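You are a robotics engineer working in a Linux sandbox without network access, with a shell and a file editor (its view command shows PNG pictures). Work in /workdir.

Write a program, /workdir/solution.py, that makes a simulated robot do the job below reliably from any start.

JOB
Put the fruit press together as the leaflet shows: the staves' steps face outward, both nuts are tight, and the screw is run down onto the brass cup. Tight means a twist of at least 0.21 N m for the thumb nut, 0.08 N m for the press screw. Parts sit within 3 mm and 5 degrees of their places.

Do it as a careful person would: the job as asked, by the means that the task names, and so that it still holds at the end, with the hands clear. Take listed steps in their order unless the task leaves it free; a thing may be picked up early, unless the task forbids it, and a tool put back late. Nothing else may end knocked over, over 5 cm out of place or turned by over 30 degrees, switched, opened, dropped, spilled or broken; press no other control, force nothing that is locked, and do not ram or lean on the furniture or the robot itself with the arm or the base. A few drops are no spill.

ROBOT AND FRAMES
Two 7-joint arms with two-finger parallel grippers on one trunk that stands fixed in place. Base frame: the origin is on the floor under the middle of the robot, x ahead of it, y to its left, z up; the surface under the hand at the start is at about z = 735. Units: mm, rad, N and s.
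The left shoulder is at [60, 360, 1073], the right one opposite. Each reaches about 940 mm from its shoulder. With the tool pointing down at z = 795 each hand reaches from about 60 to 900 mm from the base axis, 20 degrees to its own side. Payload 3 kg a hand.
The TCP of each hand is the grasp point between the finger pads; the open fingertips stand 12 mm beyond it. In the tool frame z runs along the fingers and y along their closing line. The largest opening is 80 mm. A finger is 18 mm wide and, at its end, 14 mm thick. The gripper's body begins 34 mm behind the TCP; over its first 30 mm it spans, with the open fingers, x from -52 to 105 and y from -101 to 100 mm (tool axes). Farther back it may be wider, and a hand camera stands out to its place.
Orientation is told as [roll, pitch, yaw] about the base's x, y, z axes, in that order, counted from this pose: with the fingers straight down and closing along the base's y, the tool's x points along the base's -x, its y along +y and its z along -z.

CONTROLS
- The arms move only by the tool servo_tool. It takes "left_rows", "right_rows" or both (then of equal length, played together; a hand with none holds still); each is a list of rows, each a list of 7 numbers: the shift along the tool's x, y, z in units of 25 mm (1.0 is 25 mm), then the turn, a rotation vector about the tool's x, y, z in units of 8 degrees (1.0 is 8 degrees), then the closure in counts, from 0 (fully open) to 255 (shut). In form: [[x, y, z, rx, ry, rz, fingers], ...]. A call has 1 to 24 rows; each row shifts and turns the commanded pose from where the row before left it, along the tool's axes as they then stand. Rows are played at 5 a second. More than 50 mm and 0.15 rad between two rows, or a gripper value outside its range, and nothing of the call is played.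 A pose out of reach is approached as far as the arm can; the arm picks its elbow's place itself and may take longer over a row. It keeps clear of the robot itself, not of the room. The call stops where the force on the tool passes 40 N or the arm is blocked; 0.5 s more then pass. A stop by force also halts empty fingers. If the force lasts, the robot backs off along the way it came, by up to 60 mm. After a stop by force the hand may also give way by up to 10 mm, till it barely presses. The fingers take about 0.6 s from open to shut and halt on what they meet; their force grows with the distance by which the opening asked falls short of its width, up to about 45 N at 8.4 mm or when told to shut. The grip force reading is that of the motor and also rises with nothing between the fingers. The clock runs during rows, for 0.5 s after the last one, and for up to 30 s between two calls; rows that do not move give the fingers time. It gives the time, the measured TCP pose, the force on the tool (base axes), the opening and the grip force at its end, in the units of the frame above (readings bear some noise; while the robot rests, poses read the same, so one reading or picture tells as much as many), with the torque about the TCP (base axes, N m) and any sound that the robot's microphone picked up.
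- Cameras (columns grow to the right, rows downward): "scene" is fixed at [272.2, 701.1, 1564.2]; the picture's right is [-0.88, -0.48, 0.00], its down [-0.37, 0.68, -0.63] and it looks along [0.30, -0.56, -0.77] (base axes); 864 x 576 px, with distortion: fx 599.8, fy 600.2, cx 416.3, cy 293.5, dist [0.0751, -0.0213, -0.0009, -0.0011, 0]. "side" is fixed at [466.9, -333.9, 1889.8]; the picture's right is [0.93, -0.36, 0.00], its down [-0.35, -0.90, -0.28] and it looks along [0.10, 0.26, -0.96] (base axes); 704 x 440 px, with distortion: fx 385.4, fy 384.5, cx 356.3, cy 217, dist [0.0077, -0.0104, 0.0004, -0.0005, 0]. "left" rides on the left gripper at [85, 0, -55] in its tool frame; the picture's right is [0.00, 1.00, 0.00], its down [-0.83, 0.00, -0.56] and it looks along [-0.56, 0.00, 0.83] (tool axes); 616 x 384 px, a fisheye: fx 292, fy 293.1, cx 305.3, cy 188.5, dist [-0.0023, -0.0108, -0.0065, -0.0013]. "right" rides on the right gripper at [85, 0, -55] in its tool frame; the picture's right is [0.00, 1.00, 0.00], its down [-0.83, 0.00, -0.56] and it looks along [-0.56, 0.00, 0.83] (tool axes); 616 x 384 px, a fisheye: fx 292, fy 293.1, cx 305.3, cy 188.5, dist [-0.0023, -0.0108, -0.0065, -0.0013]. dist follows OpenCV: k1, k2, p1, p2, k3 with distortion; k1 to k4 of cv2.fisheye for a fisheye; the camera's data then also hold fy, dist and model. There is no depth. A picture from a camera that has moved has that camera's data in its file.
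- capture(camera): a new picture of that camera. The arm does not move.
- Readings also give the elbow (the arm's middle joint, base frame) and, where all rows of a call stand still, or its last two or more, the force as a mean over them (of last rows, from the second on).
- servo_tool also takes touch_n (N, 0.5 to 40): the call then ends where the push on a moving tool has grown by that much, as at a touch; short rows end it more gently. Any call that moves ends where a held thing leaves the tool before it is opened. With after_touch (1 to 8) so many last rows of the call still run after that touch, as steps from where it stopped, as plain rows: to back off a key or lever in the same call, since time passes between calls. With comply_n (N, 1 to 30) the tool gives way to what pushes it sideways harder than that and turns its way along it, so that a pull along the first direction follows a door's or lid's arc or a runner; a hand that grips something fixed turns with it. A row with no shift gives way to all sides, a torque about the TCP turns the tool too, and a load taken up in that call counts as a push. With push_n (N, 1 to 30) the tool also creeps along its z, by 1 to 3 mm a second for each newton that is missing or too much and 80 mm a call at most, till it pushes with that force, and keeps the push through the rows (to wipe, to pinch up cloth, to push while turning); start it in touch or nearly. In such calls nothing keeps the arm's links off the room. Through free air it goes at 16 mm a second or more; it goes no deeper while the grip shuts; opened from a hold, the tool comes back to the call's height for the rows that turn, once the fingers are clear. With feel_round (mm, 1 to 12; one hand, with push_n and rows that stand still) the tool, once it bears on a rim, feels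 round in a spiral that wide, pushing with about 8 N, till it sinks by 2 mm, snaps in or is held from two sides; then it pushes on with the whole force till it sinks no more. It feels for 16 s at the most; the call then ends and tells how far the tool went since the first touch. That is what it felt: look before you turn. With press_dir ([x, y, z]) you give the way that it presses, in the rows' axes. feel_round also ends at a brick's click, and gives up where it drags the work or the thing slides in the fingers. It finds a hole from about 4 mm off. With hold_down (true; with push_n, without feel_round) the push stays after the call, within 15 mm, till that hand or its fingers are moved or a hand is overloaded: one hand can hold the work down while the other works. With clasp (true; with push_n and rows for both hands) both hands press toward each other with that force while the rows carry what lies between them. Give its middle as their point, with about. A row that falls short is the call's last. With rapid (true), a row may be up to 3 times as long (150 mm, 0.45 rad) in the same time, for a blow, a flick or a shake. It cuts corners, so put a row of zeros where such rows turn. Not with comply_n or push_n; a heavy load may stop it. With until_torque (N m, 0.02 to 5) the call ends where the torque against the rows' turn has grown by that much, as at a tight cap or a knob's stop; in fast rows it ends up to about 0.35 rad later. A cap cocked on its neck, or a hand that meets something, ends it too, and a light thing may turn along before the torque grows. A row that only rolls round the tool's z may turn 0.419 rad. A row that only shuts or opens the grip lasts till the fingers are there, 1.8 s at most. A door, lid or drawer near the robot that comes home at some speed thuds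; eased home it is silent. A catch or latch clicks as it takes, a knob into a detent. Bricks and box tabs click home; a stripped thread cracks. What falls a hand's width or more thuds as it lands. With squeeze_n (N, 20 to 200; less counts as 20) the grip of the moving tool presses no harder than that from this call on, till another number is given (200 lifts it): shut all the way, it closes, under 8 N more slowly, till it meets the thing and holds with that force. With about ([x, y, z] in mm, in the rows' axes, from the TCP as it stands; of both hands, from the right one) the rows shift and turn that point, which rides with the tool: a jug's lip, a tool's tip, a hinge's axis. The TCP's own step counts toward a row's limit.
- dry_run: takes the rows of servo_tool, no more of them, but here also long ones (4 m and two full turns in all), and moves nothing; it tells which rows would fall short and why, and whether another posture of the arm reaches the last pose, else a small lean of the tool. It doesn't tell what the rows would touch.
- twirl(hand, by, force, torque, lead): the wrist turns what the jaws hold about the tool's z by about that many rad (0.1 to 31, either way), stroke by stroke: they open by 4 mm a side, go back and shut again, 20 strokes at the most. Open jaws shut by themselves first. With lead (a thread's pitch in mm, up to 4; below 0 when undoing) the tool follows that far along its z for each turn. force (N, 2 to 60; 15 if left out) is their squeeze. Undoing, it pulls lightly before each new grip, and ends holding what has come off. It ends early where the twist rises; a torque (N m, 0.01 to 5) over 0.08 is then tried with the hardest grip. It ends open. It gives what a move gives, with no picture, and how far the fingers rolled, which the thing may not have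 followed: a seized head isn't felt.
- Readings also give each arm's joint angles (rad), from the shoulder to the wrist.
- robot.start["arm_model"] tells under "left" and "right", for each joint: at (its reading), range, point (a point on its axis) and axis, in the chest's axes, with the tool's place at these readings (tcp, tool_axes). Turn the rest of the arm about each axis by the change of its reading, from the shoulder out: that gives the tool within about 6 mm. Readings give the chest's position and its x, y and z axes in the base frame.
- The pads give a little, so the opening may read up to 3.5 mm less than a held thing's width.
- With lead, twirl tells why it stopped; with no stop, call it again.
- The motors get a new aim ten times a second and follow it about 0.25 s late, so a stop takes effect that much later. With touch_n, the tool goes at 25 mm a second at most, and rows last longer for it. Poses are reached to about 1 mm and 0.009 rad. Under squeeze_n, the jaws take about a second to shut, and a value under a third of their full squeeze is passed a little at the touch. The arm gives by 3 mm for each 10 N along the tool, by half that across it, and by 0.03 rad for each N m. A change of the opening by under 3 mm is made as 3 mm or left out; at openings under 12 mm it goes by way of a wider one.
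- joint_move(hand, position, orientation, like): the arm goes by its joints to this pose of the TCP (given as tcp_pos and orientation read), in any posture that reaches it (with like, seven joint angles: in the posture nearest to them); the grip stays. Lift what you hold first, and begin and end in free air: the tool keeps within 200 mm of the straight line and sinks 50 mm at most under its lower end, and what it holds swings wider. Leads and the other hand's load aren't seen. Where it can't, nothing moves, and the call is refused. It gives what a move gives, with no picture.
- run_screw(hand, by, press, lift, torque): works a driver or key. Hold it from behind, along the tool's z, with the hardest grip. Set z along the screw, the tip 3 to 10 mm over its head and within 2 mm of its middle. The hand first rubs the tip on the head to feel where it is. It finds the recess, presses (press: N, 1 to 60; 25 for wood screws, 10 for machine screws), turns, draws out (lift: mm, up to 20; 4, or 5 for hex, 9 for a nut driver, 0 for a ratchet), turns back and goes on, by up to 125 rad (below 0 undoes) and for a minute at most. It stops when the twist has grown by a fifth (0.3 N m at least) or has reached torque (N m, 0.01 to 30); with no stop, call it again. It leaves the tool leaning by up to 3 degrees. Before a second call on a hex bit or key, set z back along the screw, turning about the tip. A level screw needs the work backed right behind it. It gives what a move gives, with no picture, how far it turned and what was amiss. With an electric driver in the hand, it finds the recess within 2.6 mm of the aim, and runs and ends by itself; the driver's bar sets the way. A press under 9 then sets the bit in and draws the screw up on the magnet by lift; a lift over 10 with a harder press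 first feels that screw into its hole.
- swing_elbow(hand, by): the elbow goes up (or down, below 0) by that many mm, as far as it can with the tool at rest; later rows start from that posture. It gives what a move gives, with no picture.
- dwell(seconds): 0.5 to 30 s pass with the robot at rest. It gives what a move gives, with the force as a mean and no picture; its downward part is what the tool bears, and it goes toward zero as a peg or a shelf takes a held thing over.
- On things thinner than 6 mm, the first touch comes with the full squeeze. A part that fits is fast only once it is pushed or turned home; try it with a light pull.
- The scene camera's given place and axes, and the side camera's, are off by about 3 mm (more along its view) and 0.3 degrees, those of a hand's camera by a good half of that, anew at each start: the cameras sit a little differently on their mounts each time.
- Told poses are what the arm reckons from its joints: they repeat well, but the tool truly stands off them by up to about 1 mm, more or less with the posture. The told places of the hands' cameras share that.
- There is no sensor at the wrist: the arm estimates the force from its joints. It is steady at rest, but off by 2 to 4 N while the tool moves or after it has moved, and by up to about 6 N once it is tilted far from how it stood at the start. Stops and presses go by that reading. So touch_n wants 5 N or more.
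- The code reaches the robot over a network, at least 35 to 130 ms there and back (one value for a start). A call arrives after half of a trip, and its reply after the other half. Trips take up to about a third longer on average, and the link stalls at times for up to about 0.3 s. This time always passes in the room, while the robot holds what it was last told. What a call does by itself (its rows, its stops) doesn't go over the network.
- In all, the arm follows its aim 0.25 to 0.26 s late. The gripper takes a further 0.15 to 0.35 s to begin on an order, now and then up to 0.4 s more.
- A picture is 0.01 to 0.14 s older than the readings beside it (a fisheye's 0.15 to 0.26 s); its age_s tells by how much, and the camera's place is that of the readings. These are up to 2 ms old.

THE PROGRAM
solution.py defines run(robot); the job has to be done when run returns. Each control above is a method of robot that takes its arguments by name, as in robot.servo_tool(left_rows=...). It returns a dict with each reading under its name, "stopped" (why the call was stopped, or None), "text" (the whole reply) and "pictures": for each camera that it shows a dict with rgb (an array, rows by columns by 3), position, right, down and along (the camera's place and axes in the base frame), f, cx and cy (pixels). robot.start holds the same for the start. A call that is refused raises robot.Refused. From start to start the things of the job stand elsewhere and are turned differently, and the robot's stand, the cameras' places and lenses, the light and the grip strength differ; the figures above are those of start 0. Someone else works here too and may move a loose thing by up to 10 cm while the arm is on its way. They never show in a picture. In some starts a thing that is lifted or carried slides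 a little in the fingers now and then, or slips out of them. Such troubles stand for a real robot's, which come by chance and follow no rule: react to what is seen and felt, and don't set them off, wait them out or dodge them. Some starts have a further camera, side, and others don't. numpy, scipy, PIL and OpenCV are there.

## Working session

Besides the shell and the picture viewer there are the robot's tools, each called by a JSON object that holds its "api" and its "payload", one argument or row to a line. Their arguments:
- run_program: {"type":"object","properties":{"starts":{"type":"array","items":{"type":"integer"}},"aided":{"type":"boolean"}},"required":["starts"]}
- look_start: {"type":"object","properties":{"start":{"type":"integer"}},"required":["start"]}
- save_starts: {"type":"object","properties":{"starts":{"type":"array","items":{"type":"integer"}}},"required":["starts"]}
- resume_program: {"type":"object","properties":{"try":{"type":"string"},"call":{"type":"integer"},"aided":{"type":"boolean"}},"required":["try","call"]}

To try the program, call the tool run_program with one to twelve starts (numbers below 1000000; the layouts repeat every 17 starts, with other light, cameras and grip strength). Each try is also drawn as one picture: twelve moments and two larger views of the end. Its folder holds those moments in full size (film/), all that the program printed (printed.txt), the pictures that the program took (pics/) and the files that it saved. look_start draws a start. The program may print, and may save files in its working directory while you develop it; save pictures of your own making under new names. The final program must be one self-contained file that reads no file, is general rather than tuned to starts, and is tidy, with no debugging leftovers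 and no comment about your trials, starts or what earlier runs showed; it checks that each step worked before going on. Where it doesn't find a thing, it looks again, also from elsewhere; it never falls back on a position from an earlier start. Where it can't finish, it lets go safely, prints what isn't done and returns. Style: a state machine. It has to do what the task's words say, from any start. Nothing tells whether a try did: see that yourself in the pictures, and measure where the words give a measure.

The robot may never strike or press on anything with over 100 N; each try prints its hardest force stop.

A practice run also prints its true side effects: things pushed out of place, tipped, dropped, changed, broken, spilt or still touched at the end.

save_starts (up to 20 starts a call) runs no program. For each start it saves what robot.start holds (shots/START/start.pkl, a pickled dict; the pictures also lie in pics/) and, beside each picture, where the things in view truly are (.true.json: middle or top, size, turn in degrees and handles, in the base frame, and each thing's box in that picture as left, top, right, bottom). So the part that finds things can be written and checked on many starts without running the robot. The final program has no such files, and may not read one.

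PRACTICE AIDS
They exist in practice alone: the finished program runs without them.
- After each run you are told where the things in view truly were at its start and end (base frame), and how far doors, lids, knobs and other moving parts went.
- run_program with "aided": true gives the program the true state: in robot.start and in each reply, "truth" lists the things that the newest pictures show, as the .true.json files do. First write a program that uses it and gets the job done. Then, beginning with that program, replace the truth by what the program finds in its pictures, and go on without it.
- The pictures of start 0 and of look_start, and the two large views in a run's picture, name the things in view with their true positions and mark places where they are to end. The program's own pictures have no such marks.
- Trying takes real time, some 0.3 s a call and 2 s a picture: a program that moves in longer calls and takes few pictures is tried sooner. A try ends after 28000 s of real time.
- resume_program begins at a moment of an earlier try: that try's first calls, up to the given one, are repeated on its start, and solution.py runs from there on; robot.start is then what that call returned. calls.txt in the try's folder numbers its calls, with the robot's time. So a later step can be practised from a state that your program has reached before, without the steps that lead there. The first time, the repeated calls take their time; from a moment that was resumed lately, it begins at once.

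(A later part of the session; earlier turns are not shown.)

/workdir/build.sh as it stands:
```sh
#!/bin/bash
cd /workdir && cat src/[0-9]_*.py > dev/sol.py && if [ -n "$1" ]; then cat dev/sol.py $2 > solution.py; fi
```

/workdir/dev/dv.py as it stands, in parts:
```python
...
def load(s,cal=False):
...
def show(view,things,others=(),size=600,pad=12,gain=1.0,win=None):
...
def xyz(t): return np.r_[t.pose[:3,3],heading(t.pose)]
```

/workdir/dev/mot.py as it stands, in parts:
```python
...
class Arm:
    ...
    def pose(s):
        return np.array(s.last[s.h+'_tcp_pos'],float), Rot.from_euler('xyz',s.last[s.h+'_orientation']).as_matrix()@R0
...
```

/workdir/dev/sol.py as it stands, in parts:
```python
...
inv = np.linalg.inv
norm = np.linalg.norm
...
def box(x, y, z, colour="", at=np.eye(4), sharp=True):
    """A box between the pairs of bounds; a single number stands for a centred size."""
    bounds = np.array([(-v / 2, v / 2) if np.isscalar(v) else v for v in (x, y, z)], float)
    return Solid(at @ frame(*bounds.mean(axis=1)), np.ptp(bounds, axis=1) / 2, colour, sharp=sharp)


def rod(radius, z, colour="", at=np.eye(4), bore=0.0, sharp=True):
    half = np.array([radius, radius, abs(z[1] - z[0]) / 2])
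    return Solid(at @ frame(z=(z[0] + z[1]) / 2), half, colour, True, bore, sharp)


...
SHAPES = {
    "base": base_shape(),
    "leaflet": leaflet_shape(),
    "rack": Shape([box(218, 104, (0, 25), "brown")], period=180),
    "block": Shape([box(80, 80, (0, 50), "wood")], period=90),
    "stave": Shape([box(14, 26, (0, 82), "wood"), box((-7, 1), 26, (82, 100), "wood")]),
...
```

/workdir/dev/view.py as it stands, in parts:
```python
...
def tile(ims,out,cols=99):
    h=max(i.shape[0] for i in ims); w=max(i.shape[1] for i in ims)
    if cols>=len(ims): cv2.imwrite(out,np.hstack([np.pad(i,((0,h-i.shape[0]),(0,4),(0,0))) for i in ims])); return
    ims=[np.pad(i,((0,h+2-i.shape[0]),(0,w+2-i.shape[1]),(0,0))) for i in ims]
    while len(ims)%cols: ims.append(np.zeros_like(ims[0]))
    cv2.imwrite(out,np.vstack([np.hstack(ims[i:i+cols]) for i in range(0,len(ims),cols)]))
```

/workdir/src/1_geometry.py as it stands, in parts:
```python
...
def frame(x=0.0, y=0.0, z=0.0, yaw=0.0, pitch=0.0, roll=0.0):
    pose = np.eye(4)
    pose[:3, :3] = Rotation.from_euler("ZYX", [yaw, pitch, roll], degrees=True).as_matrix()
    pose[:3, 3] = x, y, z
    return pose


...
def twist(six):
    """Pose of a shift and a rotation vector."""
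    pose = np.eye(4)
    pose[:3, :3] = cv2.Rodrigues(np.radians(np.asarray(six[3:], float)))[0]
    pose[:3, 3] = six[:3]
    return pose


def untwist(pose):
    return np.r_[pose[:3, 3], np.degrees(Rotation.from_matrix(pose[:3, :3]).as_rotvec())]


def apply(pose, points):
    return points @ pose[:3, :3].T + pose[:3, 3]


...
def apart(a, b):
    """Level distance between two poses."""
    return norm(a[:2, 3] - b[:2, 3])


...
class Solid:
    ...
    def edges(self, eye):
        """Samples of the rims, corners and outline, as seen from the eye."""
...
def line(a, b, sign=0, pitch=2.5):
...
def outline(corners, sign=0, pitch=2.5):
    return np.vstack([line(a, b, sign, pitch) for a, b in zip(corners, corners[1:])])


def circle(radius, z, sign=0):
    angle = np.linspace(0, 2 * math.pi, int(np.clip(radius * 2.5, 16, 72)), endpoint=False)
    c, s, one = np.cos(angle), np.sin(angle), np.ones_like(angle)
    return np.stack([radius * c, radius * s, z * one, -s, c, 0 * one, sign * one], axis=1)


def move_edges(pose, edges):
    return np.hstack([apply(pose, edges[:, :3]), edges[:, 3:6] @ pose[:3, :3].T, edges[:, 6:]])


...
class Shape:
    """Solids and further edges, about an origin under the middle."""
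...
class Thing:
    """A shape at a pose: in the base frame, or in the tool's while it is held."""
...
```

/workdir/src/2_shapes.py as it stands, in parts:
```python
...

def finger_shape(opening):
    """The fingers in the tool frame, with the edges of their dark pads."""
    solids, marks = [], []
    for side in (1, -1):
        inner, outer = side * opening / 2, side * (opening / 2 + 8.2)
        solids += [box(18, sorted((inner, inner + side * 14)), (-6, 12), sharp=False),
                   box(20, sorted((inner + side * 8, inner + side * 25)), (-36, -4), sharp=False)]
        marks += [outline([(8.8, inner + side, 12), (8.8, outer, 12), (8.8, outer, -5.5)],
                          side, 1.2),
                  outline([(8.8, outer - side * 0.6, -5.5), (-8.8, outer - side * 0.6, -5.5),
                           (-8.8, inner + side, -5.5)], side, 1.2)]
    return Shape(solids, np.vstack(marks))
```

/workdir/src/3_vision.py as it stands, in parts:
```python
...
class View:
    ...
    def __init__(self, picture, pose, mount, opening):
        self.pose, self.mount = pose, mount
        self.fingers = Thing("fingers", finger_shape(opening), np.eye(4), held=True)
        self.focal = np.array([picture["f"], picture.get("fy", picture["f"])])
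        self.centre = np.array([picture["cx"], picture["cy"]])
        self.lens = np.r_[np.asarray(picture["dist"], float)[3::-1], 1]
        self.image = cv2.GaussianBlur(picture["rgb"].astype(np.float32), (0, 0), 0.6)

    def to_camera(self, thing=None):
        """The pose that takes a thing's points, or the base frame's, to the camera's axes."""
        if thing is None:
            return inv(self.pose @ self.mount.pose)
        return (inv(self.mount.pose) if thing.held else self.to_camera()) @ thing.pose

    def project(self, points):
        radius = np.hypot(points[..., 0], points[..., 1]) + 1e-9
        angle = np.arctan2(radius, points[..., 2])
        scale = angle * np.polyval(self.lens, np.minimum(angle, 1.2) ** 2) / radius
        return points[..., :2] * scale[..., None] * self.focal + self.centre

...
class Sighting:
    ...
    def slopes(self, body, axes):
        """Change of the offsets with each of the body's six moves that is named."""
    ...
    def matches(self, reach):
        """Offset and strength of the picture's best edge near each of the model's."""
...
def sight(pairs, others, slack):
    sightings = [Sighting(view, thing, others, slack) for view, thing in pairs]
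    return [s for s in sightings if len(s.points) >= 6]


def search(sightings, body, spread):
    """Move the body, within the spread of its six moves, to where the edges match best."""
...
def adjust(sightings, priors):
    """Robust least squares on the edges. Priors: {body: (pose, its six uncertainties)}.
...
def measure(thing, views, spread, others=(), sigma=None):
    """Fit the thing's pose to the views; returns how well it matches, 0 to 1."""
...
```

View /workdir/out/a.png

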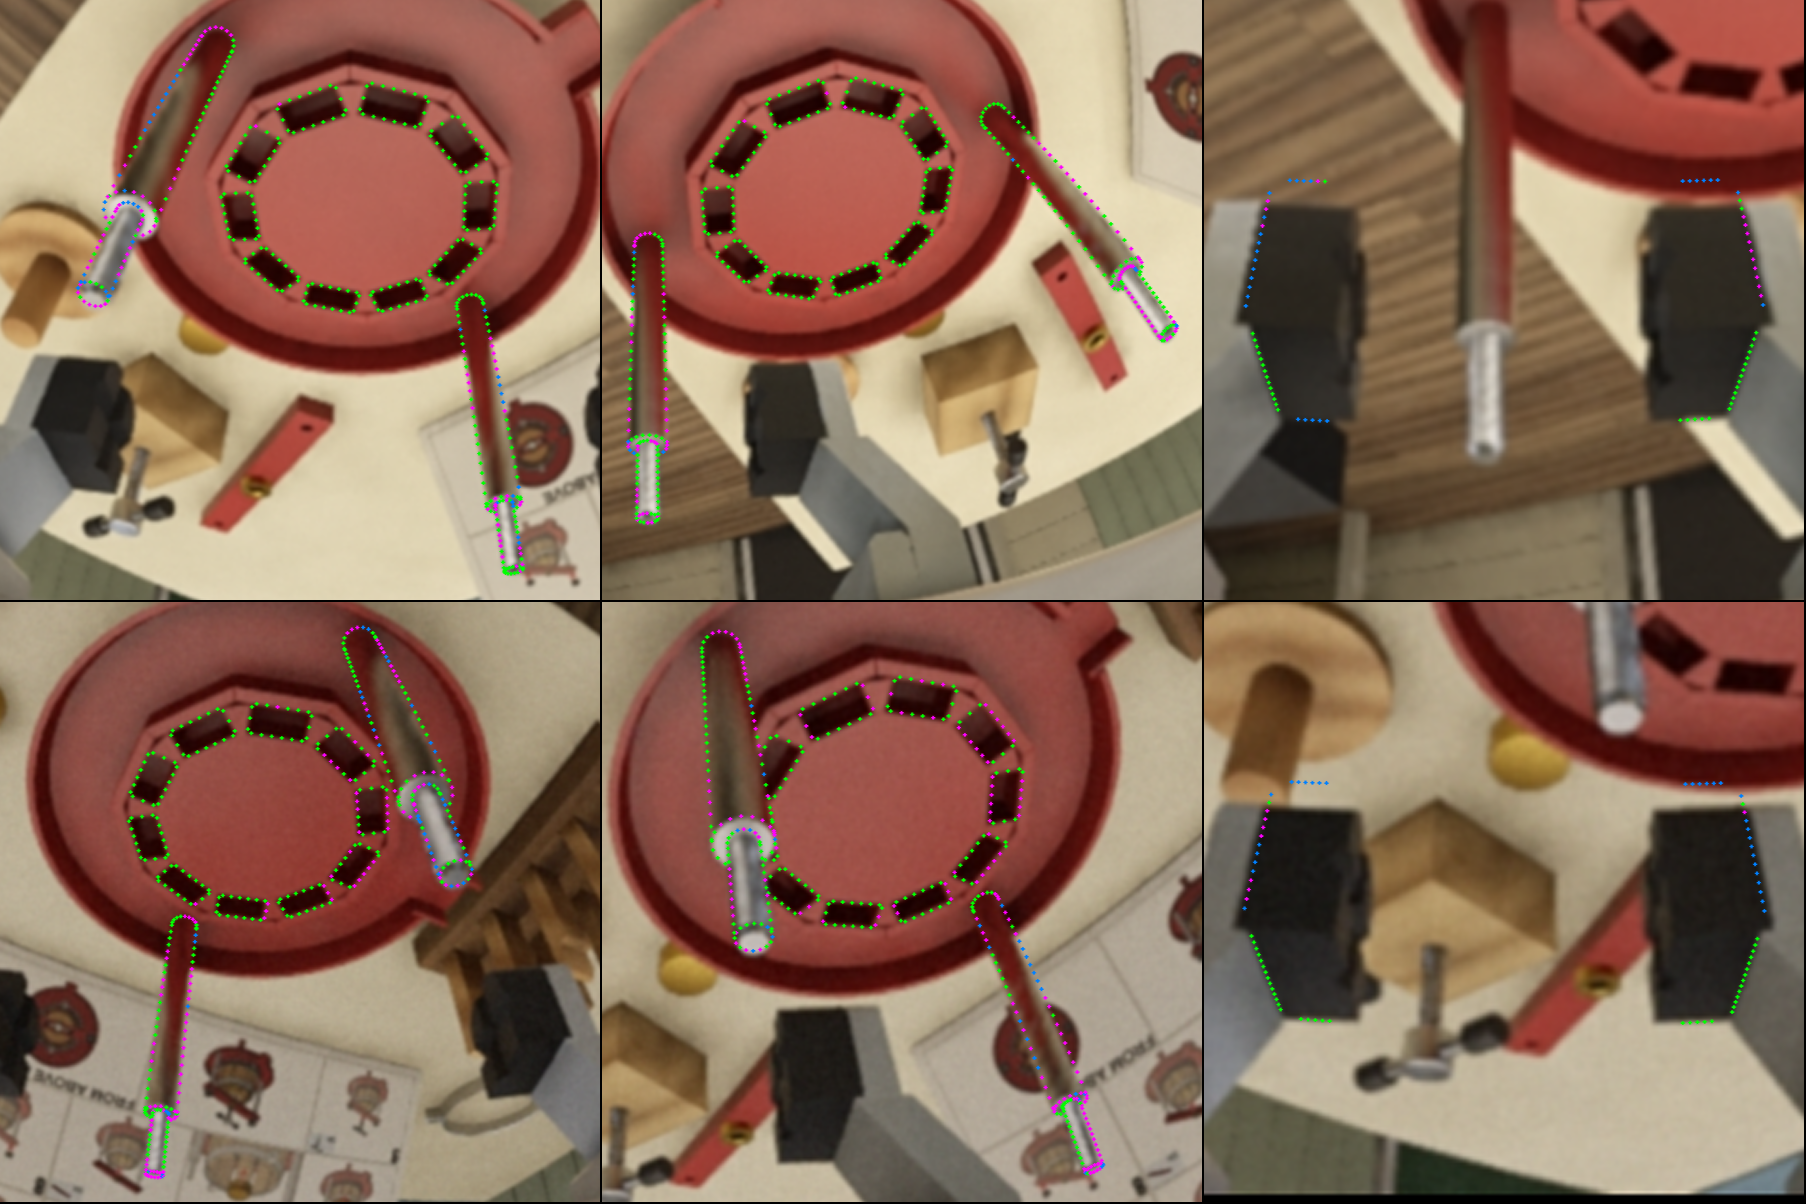

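```bash
cd /workdir/dev && cat >> dv.py <<'E'
def rawedges(shape,eye): return np.vstack([shape.marks]+[s.edges(eye) for s in shape.solids if s.sharp])[:,:3]
def fitdims(make,p,cases,sig=3,free=None,reaches=(4,3,2,1.5,1,1),others=None):
    """cases: list of (thing,[views]); make(p,thing)->Shape; free: six sigmas of each thing's pose"""
    p=np.array(p,float); p0=p.copy(); n=len(p); ax=np.zeros(6,bool) if free is None else np.array(free)>0; m=ax.sum()
    for reach in reaches:
        rows=[];E=[];W=[]
        for i,(t,vs) in enumerate(cases):
            t.shape=make(p,t); alt=[make(p+1e-4*d,t) for d in np.eye(n)]
            for s in sight([(v,t) for v in vs],others[i] if others else [],4):
                tc=s.view.to_camera(t); eye=inv(tc)[:3,3]; raw=rawedges(t.shape,eye)
                idx=np.argmin(((s.points[:,None]-raw[None])**2).sum(-1),1)
                J=np.zeros((len(idx),n+m*len(cases)))
                try:
                    for k in range(n): J[:,k]=((s.view.project(apply(tc,rawedges(alt[k],eye)[idx]))-s.pixels)*s.normals).sum(1)/1e-4
                except IndexError: continue
                if np.abs(J).max()>50: continue
                if m: J[:,n+m*i:n+m*i+m]=s.slopes(t,ax)
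                f,w=s.matches(reach); rows.append(J);E.append(-f);W.append(w)
        J=np.vstack(rows);e=np.concatenate(E);w0=np.concatenate(W); st=np.r_[np.ones(n)/np.square(sig),np.tile(np.array(free,float)[ax]**-2,len(cases)) if m else []]
        d=np.zeros(J.shape[1])
        for _ in range(5):
            w=w0/(1+((e+J@d)/(0.4*reach))**2); H=(J.T*w)@J+np.diag(st); d=-np.linalg.solve(H,J.T@(w*e)+st*np.r_[p-p0,np.zeros(len(d)-n)])
        p+=d[:n]
        for i,(t,vs) in enumerate(cases):
            mv=np.zeros(6); mv[ax]=d[n+m*i:n+m*i+m]; t.pose=t.pose@twist(mv)
    for t,vs in cases: t.shape=make(p,t)
    print('dims',p,'sd',np.sqrt(np.diag(np.linalg.inv(H)))[:n],'match',np.mean(w0*np.exp(-(e+J@d)**2)).round(2))
    return p
E
cat > c1.py <<'E'
from dv import *
for s in SHAPES['base'].solids: s.sharp=False
out={}
for s in range(17,34):
    V,M,T=load(s); out[s]={}; line_=[]
    for h in M:
        base=Thing('base',SHAPES['base'],T[0].pose.copy()); vs=[v for v in V if v.h==h]
        S=sight([(v,v.fingers) for v in vs],[],7); search(S,M[h],[6,6,6,0,0,0])
        measure(base,vs[4:],[4,4,4,0,0,3])
        pri={M[h]:(NOM,[3,3,3,.3,.3,.3]),base:(base.pose,[9,9,9,0,0,9])}; pri.update({v:(v.pose,[.3,.3,.3,.06,.06,.06]) for v in vs})
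        for _ in range(3): q=adjust(sight([(v,base) for v in vs],[],2),pri)
        out[s][h]=M[h].pose; out[s]['b'+h]=base.pose
        line_+=[untwist(inv(NOM)@M[h].pose),xyz(base)-xyz(T[0]),round(q,2)]
    print(s,*line_)
pickle.dump(out,open('cal.pkl','wb'))
A=np.array([untwist(inv(NOM)@o[h]) for o in out.values() for h in('left','right')]); print(A.mean(0),A.std(0))
E
python3 c1.py
```

```text
17 [ 0.06  0.56 -0.38 -0.24 -0.17 -0.07] [-0.21 -0.17 -0.91 -0.5 ] 0.94 [ 2.17  0.6   2.39 -0.14  0.03  0.2 ] [ 0.23 -0.02  0.37 -0.57] 0.95
18 [ 0.55 -0.93  0.71 -0.2  -0.    0.11] [ 0.16 -0.17 -0.37 -0.49] 0.96 [ 0.09 -1.49  0.92  0.03 -0.05 -0.04] [-0.13 -0.36 -1.95 -0.52] 0.95
19 [-1.43  0.59  2.63 -0.05  0.09 -0.02] [ 1.06 -1.11 -0.84  0.11] 0.92 [-1.06 -0.03  2.   -0.06  0.06 -0.06] [ 0.45 -0.93 -0.01 -0.  ] 0.89
20 [ 0.68 -0.37  1.74 -0.25  0.06  0.06] [-0.82  0.46  0.42  0.29] 0.93 [ 0.01 -0.08 -0.16 -0.19 -0.04  0.06] [-1.15  0.52 -0.82  0.23] 0.95
21 [ 0.09 -0.41  1.37 -0.1  -0.04  0.12] [-1.1  -0.25  0.31 -0.35] 0.92 [-0.45  0.98 -0.09 -0.28 -0.    0.07] [-1.    0.    0.23 -0.39] 0.95
22 [-1.17 -0.58  2.34 -0.26  0.01  0.09] [-0.92 -0.26 -0.18 -0.01] 0.95 [-0.47  0.66  3.23 -0.22  0.21 -0.11] [-0.68  0.19 -0.81  0.18] 0.94
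23 [ 0.04 -1.1   0.46  0.12 -0.02  0.35] [ 0.1  -1.2  -1.38 -0.22] 0.95 [ 3.06  0.62 -3.69 -0.18  0.21 -0.06] [-0.38  0.24 -0.01 -0.08] 0.96
24 [ 0.48 -0.15  2.45 -0.13  0.03 -0.02] [-0.08 -0.73 -0.09 -0.55] 0.93 [ 0.89 -1.03 -0.55 -0.21 -0.11 -0.09] [-0.54 -1.16  1.17 -0.48] 0.94
25 [ 1.43 -0.    1.71 -0.17 -0.01  0.05] [-0.59  0.27 -0.48 -0.07] 0.89 [-0.3  -0.17 -2.07 -0.09  0.37  0.26] [ 0.28  0.03  0.9  -0.11] 0.93
26 [-0.98  0.16  0.03 -0.07  0.02 -0.09] [-0.87 -0.01 -0.93 -0.02] 0.97 [-0.51  0.44  0.47 -0.02  0.31  0.1 ] [ 0.01  0.12  0.45 -0.08] 0.95
27 [-0.63  1.51 -2.01 -0.02 -0.08 -0.09] [-0.08 -0.32 -0.64 -0.28] 0.96 [-0.47  1.85 -0.5  -0.06  0.13  0.08] [ 0.26 -0.36  0.15 -0.26] 0.96
28 [ 1.96  0.36 -4.91  0.01 -0.2   0.17] [-0.49  0.28 -0.83  0.46] 0.92 [ 0.65  0.7   0.83 -0.15  0.2  -0.03] [-1.13  0.21 -0.85  0.48] 0.97
29 [ 0.68 -0.47 -0.81  0.05 -0.13  0.01] [ 0.71  0.31  0.02 -0.15] 0.96 [ 1.87 -0.82 -3.1  -0.11 -0.03 -0.3 ] [-0.8   0.33  0.41 -0.08] 0.97
30 [-0.95  1.14  1.33 -0.25 -0.03  0.07] [-0.6   0.02  0.09 -0.4 ] 0.93 [ 1.23  2.55  2.28 -0.34  0.01 -0.03] [-0.38 -0.14  0.7  -0.42] 0.94
31 [ 0.44  0.34 -2.63 -0.17  0.12 -0.09] [-0.33  0.57 -1.32  0.14] 0.95 [ 1.71 -0.85  0.55  0.01 -0.04  0.01] [ 0.27  0.39 -0.    0.16] 0.94
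32 [-0.2  -1.02  0.29 -0.08  0.06 -0.17] [-0.47 -0.15  0.91  0.33] 0.96 [ 2.41 -0.08 -0.57 -0.2   0.19 -0.09] [-0.16  0.17 -0.52  0.48] 0.97
33 [-0.27 -0.3  -0.01 -0.13 -0.03 -0.23] [-0.15 -0.48 -0.02  0.06] 0.95 [-2.37  0.2  -0.47 -0.11  0.11 -0.17] [-0.24 -0.14  0.05  0.09] 0.9
[ 0.27  0.1   0.17 -0.13  0.04  0.  ] [1.18 0.87 1.88 0.1  0.12 0.13]
```

```bash
cd /workdir && sed -i 's/self.centre = np.array(\[picture\["cx"\], picture\["cy"\]\])/self.centre = np.array([picture["cx"], picture["cy"]]) - 0.5/' src/3_vision.py && ./build.sh && cd dev && sed -i 's/(NOM,\[3,3,3,.3,.3,.3\])/(NOM,[2,2,2.5,.15,.15,.15])/' c1.py && python3 c1.py | tail -1 && cat > c2.py <<'E'
from dv import *
def pads(p,w):
    a,b,t,t2,zt,zb=p; marks=[]
    for side in(1,-1):
        i=side*w/2; o=i+side*t; o2=i+side*t2
        marks+=[line((a,i+side,zt),(a,o,zt),side,1.3),line((a,o,zt),(a,o,zb),side,1.3),line((a,o2,zb),(-b,o2,zb),side,1.3),line((-b,o2,zb),(-b,i+side,zb),side,1.3)]
    return Shape([],np.vstack(marks))
cases=[]
for s in range(17,34):
    V,M,T=load(s,True)
    for v in V:
        if v.tag=='cal' or v is V[0] or v is V[1]: v.fingers.w=v.w; cases.append((v.fingers,[v]))
p=fitdims(lambda p,t:pads(p,t.w),[8.8,8.8,8.2,7.6,8.5,-5.5],cases,reaches=(4,4,3,3,2.5,2))
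# per camera offsets in the tool frame
import collections
R=collections.defaultdict(list)
for t,(v,) in cases:
    t.pose=np.eye(4); S=sight([(v,t)],[],4); search(S,t,[3,3,3,0,0,0]); q=adjust(sight([(v,t)],[],2),{t:(np.eye(4),[2,2,2,0,0,0])}); R[v.w//10].append(np.r_[t.pose[:3,3],q])
for k in R: print(k,np.median(R[k],0),np.std(R[k],0))
off={id(v.mount):t.pose for t,(v,) in cases if v.w>79}
for t,(v,) in cases: t.pose=off[id(v.mount)].copy()
p=fitdims(lambda p,t:pads(p,t.w),p,cases,reaches=(2,1.5,1,1))
tile([show(v,[t],size=450) for t,(v,) in cases[2:60:5]],'../out/a.png',4)
E
python3 c2.py
```

```text
[ 0.22  0.08  0.18 -0.03 -0.05 -0.  ] [1.15 0.87 1.81 0.09 0.11 0.12]
dims [ 8.82  8.01  9.38  8.07  9.33 -5.94] sd [0.05 0.07 0.02 0.02 0.04 0.03] match 0.5
8.0 [-0.01  0.33 -0.03  0.95] [0.21 0.16 0.56 0.03]
4.0 [-0.04  0.31 -0.01  0.94] [0.23 0.14 0.69 0.05]
3.0 [-0.06  0.34  0.14  0.96] [0.22 0.15 0.69 0.03]
1.0 [-0.23  0.33  0.13  0.89] [0.28 0.15 0.65 0.05]
7.0 [0.1  0.3  0.18 0.95] [0.2  0.09 0.92 0.03]
2.0 [-0.03  0.31 -0.13  0.95] [0.17 0.14 0.44 0.02]
dims [ 8.84  7.89  9.36  7.98  9.32 -5.98] sd [0.04 0.05 0.02 0.02 0.03 0.02] match 0.93
```

View /workdir/out/a.png

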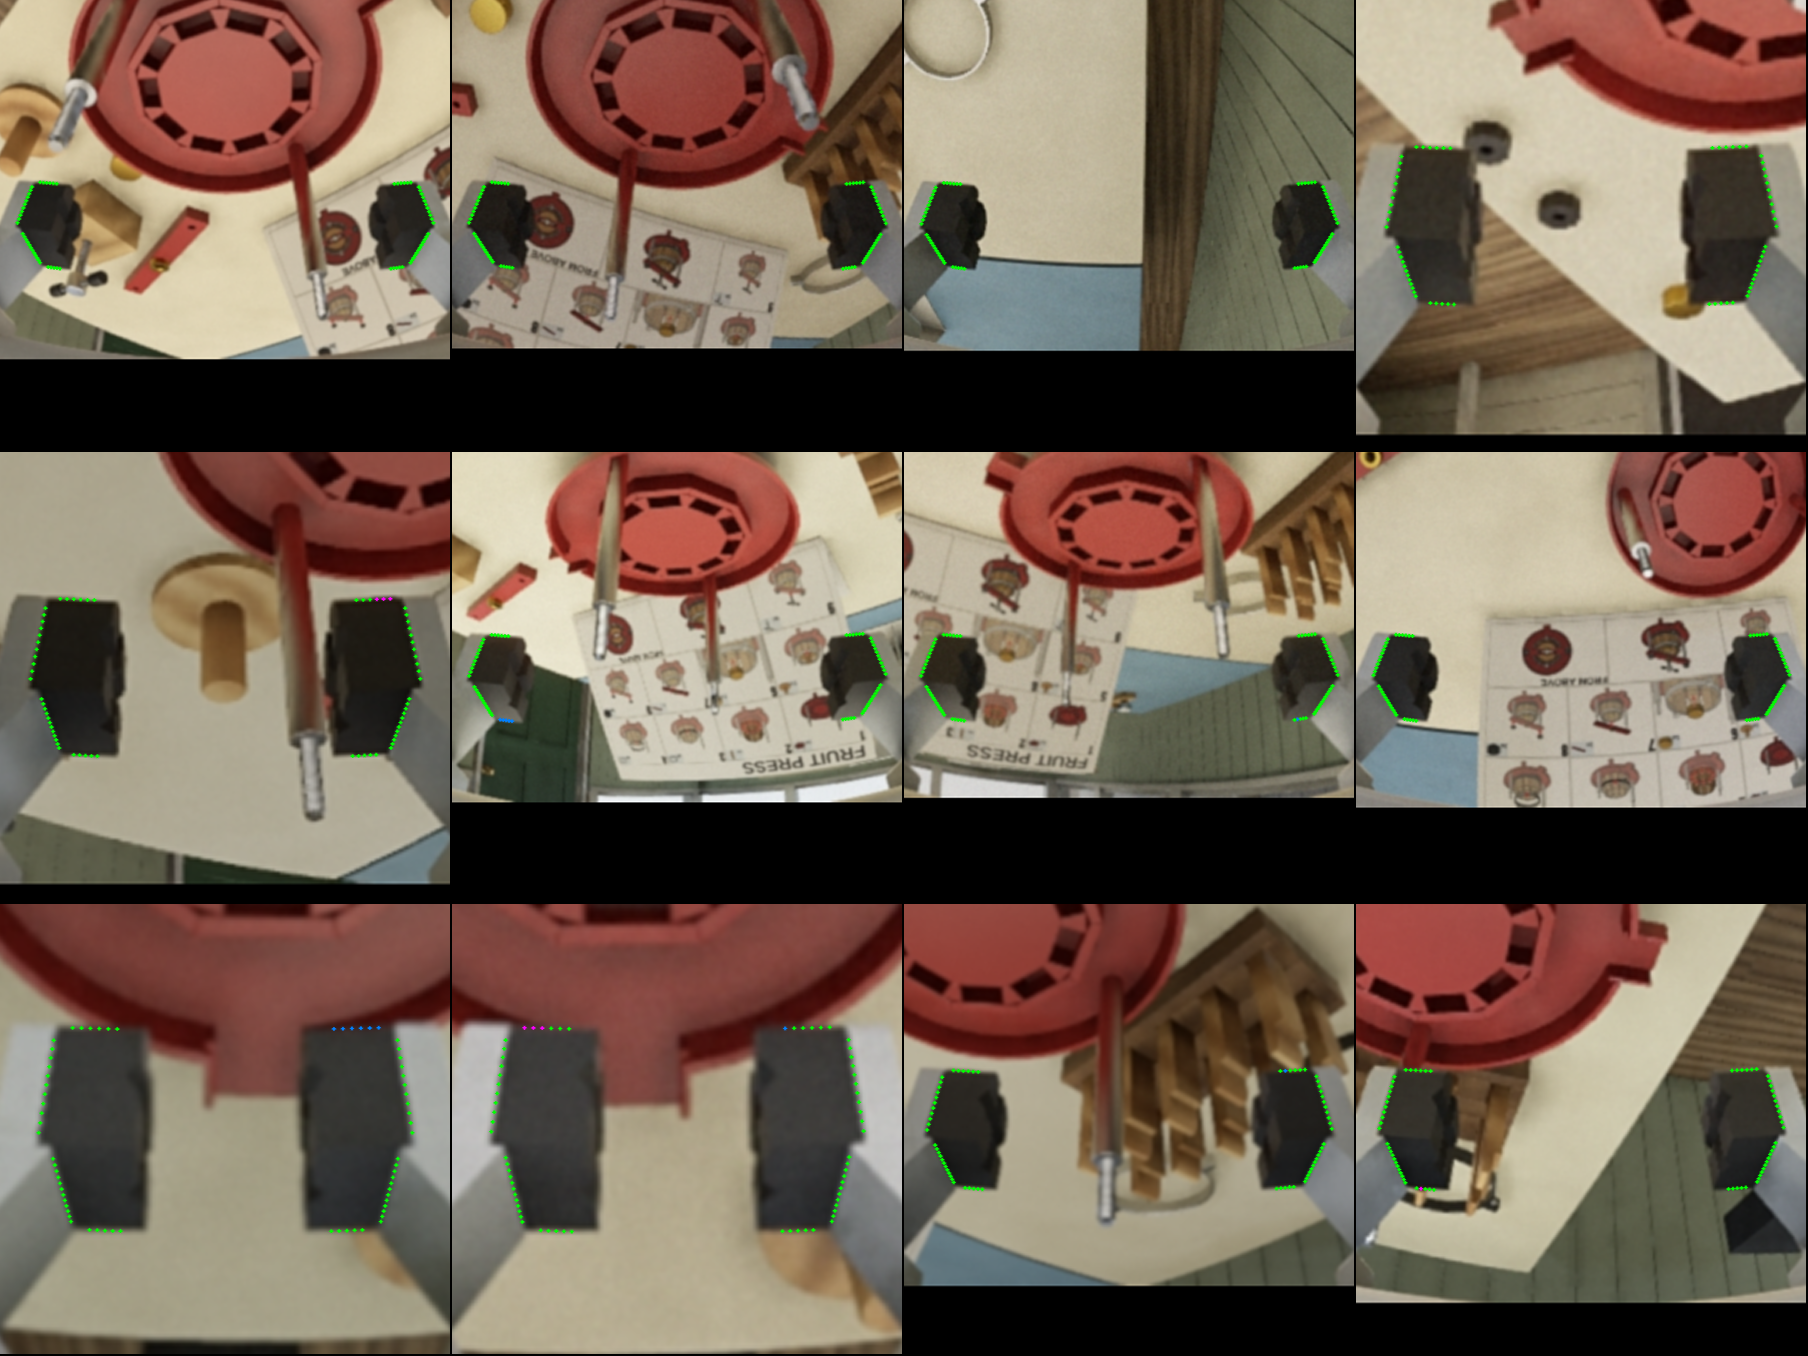

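```bash
cd /workdir && python3 - <<'E'
import re
s=open('src/2_shapes.py').read()
i=s.index('def finger_shape')
s=s[:i]+'''def finger_shape(opening):
    """The fingers in the tool frame, with the edges of their dark pads."""
    solids, marks = [], []
    for side in (1, -1):
        inner, front, back = (side * (opening / 2 + d) for d in (0, 9.35, 8.0))
        solids += [box(18, sorted((inner, inner + side * 14)), (-6, 9.5), sharp=False),
                   box(20, sorted((back, inner + side * 25)), (-36, -4), sharp=False)]
        marks += [outline([(8.84, inner + side, 9.3), (8.84, front, 9.3), (8.84, front, -6)],
                          side, 1.3),
                  outline([(8.84, back, -6), (-7.9, back, -6), (-7.9, inner + side, -6)],
                          side, 1.3)]
    return Shape(solids, np.vstack(marks))


'''
open('src/2_shapes.py','w').write(s)
E
./build.sh; cd dev; cat > c1.py <<'E'
from dv import *
for s in SHAPES['base'].solids: s.sharp=False
out={}; D=[]
def cal(M,vs,base):
    S=sight([(v,v.fingers) for v in vs],[],8); search(S,M,[6,6,7,0,0,0])
    measure(base,vs,[4,4,4,0,0,3])
    pri={M:(NOM,[2,2,2.5,.15,.15,.15]),base:(base.pose,[9,9,9,0,0,9])}; pri.update({v:(v.pose,[.3,.3,.3,.06,.06,.06]) for v in vs})
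    for _ in range(2): q=adjust(sight([(v,base) for v in vs]+[(v,v.fingers) for v in vs],[],2),pri)
    return q
for s in range(17,34):
    out[s]={}; line_=[]
    for h in('left','right'):
        res=[]
        for sub in ([0,1,2,3,4,5,6,7,8],[0,1,2,3],[0,1,2,3,4,6,7],[0,1,2,3,6,7],[0,1,2,3,5,8]):
            V,M,T=load(s); base=Thing('base',SHAPES['base'],T[0].pose.copy()); vs=[v for v in V if v.h==h]
            q=cal(M[h],[vs[i] for i in sub],base); res.append(M[h].pose)
            if len(res)==1:
                out[s][h]=M[h].pose; out[s]['b'+h]=base.pose; line_+=[untwist(inv(NOM)@M[h].pose),xyz(base)-xyz(T[0]),round(q,2)]
        D.append([np.r_[apply(r@inv(res[0]),np.array([0,0,130.]))-[0,0,130],untwist(r@inv(res[0]))[3:]] for r in res[1:]])
    if s<22: print(s,*line_)
pickle.dump(out,open('cal.pkl','wb'))
A=np.array([untwist(inv(NOM)@o[h]) for o in out.values() for h in('left','right')]); print(A.mean(0),A.std(0))
print(np.sqrt(np.mean(np.square(D),0)),np.abs(D).max(0))
A=np.array([untwist(inv(o['bleft'])@o['bright']) for o in out.values()]); print(A.mean(0),A.std(0)); print(np.mean([o['bleft'][2,3]+o['bright'][2,3] for o in out.values()])/2)
E
time python3 c1.py
cat > c3.py <<'E'
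from dv import *
C={}
for s in range(17,34):
    V,M,T=load(s,True)
    for t in T: C.setdefault(t.name,[]).append((t,V,[o for o in T if o is not t]))
def go(name,make,p,free,n=17,r=260):
    cs=[];ot=[]
    for t,V,O in C[name][::max(1,len(C[name])//n)]:
        t.shape=make(p,t); vs=[v for v in V if apart(v.pose@v.mount.pose,t.pose)<r]
        if vs: measure(t,vs,[3,3,0,0,0,2*free[5]],O); cs.append((t,vs)); ot.append(O)
    print(name,end=' '); fitdims(make,p,cs,free=free,reaches=(2.5,2,1.5,1.2,1,1),others=ot)
    return [show(min(vs,key=lambda v:norm((v.pose@v.mount.pose)[:3,3]-t.pose[:3,3])),[t],O,size=300) for (t,vs),O in list(zip(cs,ot))[:6]]
def hoop(p,t):
    R,r,h,L,w,l0,l1=p
    return Shape([rod(R,(0,h),bore=r)]+[box((R,L),w,(l0,l1),at=frame(yaw=a)) for a in(0,180)])
ims=go('wide hoop',hoop,[69,65,16,85.5,10,0,16],[2,2,0,0,0,1])
ims+=go('narrow hoop',hoop,[63,59,16,79.5,10,0,16],[2,2,0,0,0,1])
ims+=go('plate',lambda p,t:Shape([rod(p[0],(0,p[1])),rod(p[2],(p[1],p[3]))]),[46.5,12,13.5,72],[2,2,0,0,0,0])
ims+=go('cup',lambda p,t:Shape([rod(p[0],(0,p[1]))]),[18.5,17],[2,2,0,0,0,0])
ims+=go('beam',lambda p,t:Shape([box(p[0],p[1],(0,p[2])),rod(p[3],(p[2],p[4]),bore=p[5])],np.vstack([move_edges(frame(x),circle(p[6],p[2],-1)) for x in(-p[7],p[7])])),[228,30,16,13.5,26,6.5,4.5,98],[2,2,0,0,0,1])
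ims+=go('stave',lambda p,t:Shape([box(p[0],p[1],(0,p[2])),box((-p[0]/2,p[3]),p[1],(p[2],p[4]))]),[14,26,82,1,100],[2,2,0,0,0,1])
tile(ims,'../out/a.png',6)
E
python3 c3.py
```

```text
17 [-0.63  0.89 -1.06 -0.1  -0.18 -0.08] [-0.27 -0.11 -0.41 -0.46] 0.95 [ 1.76  0.27  2.63 -0.08 -0.01  0.15] [ 0.22  0.    0.13 -0.51] 0.95
18 [-0.03 -0.72  0.31 -0.06 -0.05  0.08] [ 0.13 -0.15 -0.15 -0.44] 0.96 [-0.53 -0.73  0.14  0.19 -0.07  0.04] [-0.13 -0.39 -1.13 -0.58] 0.95
19 [-1.83  0.4   1.9  -0.03  0.03  0.02] [ 0.92 -1.1  -0.16  0.08] 0.92 [-1.47 -0.57  2.41 -0.02  0.01 -0.05] [ 0.53 -0.92 -0.39  0.01] 0.91
20 [ 0.27 -0.23  1.75 -0.11  0.    0.02] [-0.79  0.48  0.29  0.33] 0.93 [-0.57  0.2  -0.53 -0.08 -0.06  0.04] [-1.2   0.54 -0.36  0.28] 0.95
21 [-0.39 -0.76  1.91  0.01 -0.07  0.04] [-0.96 -0.23 -0.36 -0.25] 0.92 [-0.71  1.12 -0.01 -0.17 -0.07 -0.04] [-1.09  0.06  0.2  -0.29] 0.95
[-0.18  0.16  0.12 -0.01 -0.01 -0.01] [1.16 0.81 1.95 0.11 0.11 0.11]
[[0.17 0.07 0.01 0.04 0.07 0.05]
 [0.03 0.02 0.01 0.01 0.02 0.01]
 [0.05 0.02 0.01 0.01 0.02 0.02]
 [0.04 0.02 0.01 0.01 0.02 0.01]] [[0.48 0.13 0.05 0.08 0.2  0.14]
 [0.09 0.04 0.02 0.02 0.04 0.03]
 [0.12 0.04 0.02 0.02 0.06 0.04]
 [0.1  0.05 0.02 0.02 0.05 0.02]]
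[-0.07  0.1   0.04  0.    0.   -0.02] [0.49 0.45 0.64 0.   0.   0.06]
734.7983110438821
wide hoop dims [68.37 66.18 17.09 78.86  9.72 -1.13 18.14] sd [0.04 0.03 0.13 0.23 0.58 1.44 0.91] match 0.61
narrow hoop dims [63.7  59.73 16.26 73.58 11.01  1.34 16.61] sd [0.05 0.05 0.16 0.43 0.89 1.87 0.57] match 0.64
plate dims [46.17 12.18 13.55 72.72] sd [0.02 0.07 0.02 0.09] match 0.67
cup dims [17.63 16.89] sd [0.03 0.09] match 0.79
beam dims [228.08  29.63  17.25  13.52  25.29   7.08   3.93  98.2 ] sd [0.15 0.1  0.17 0.06 0.2  0.09 0.07 0.1 ] match 0.83
stave dims [13.59 25.8  80.77 -1.12 99.83] sd [0.06 0.06 0.12 0.07 0.08] match 0.46
real	1m22.730s
user	2m19.390s
sys	0m0.712s
```

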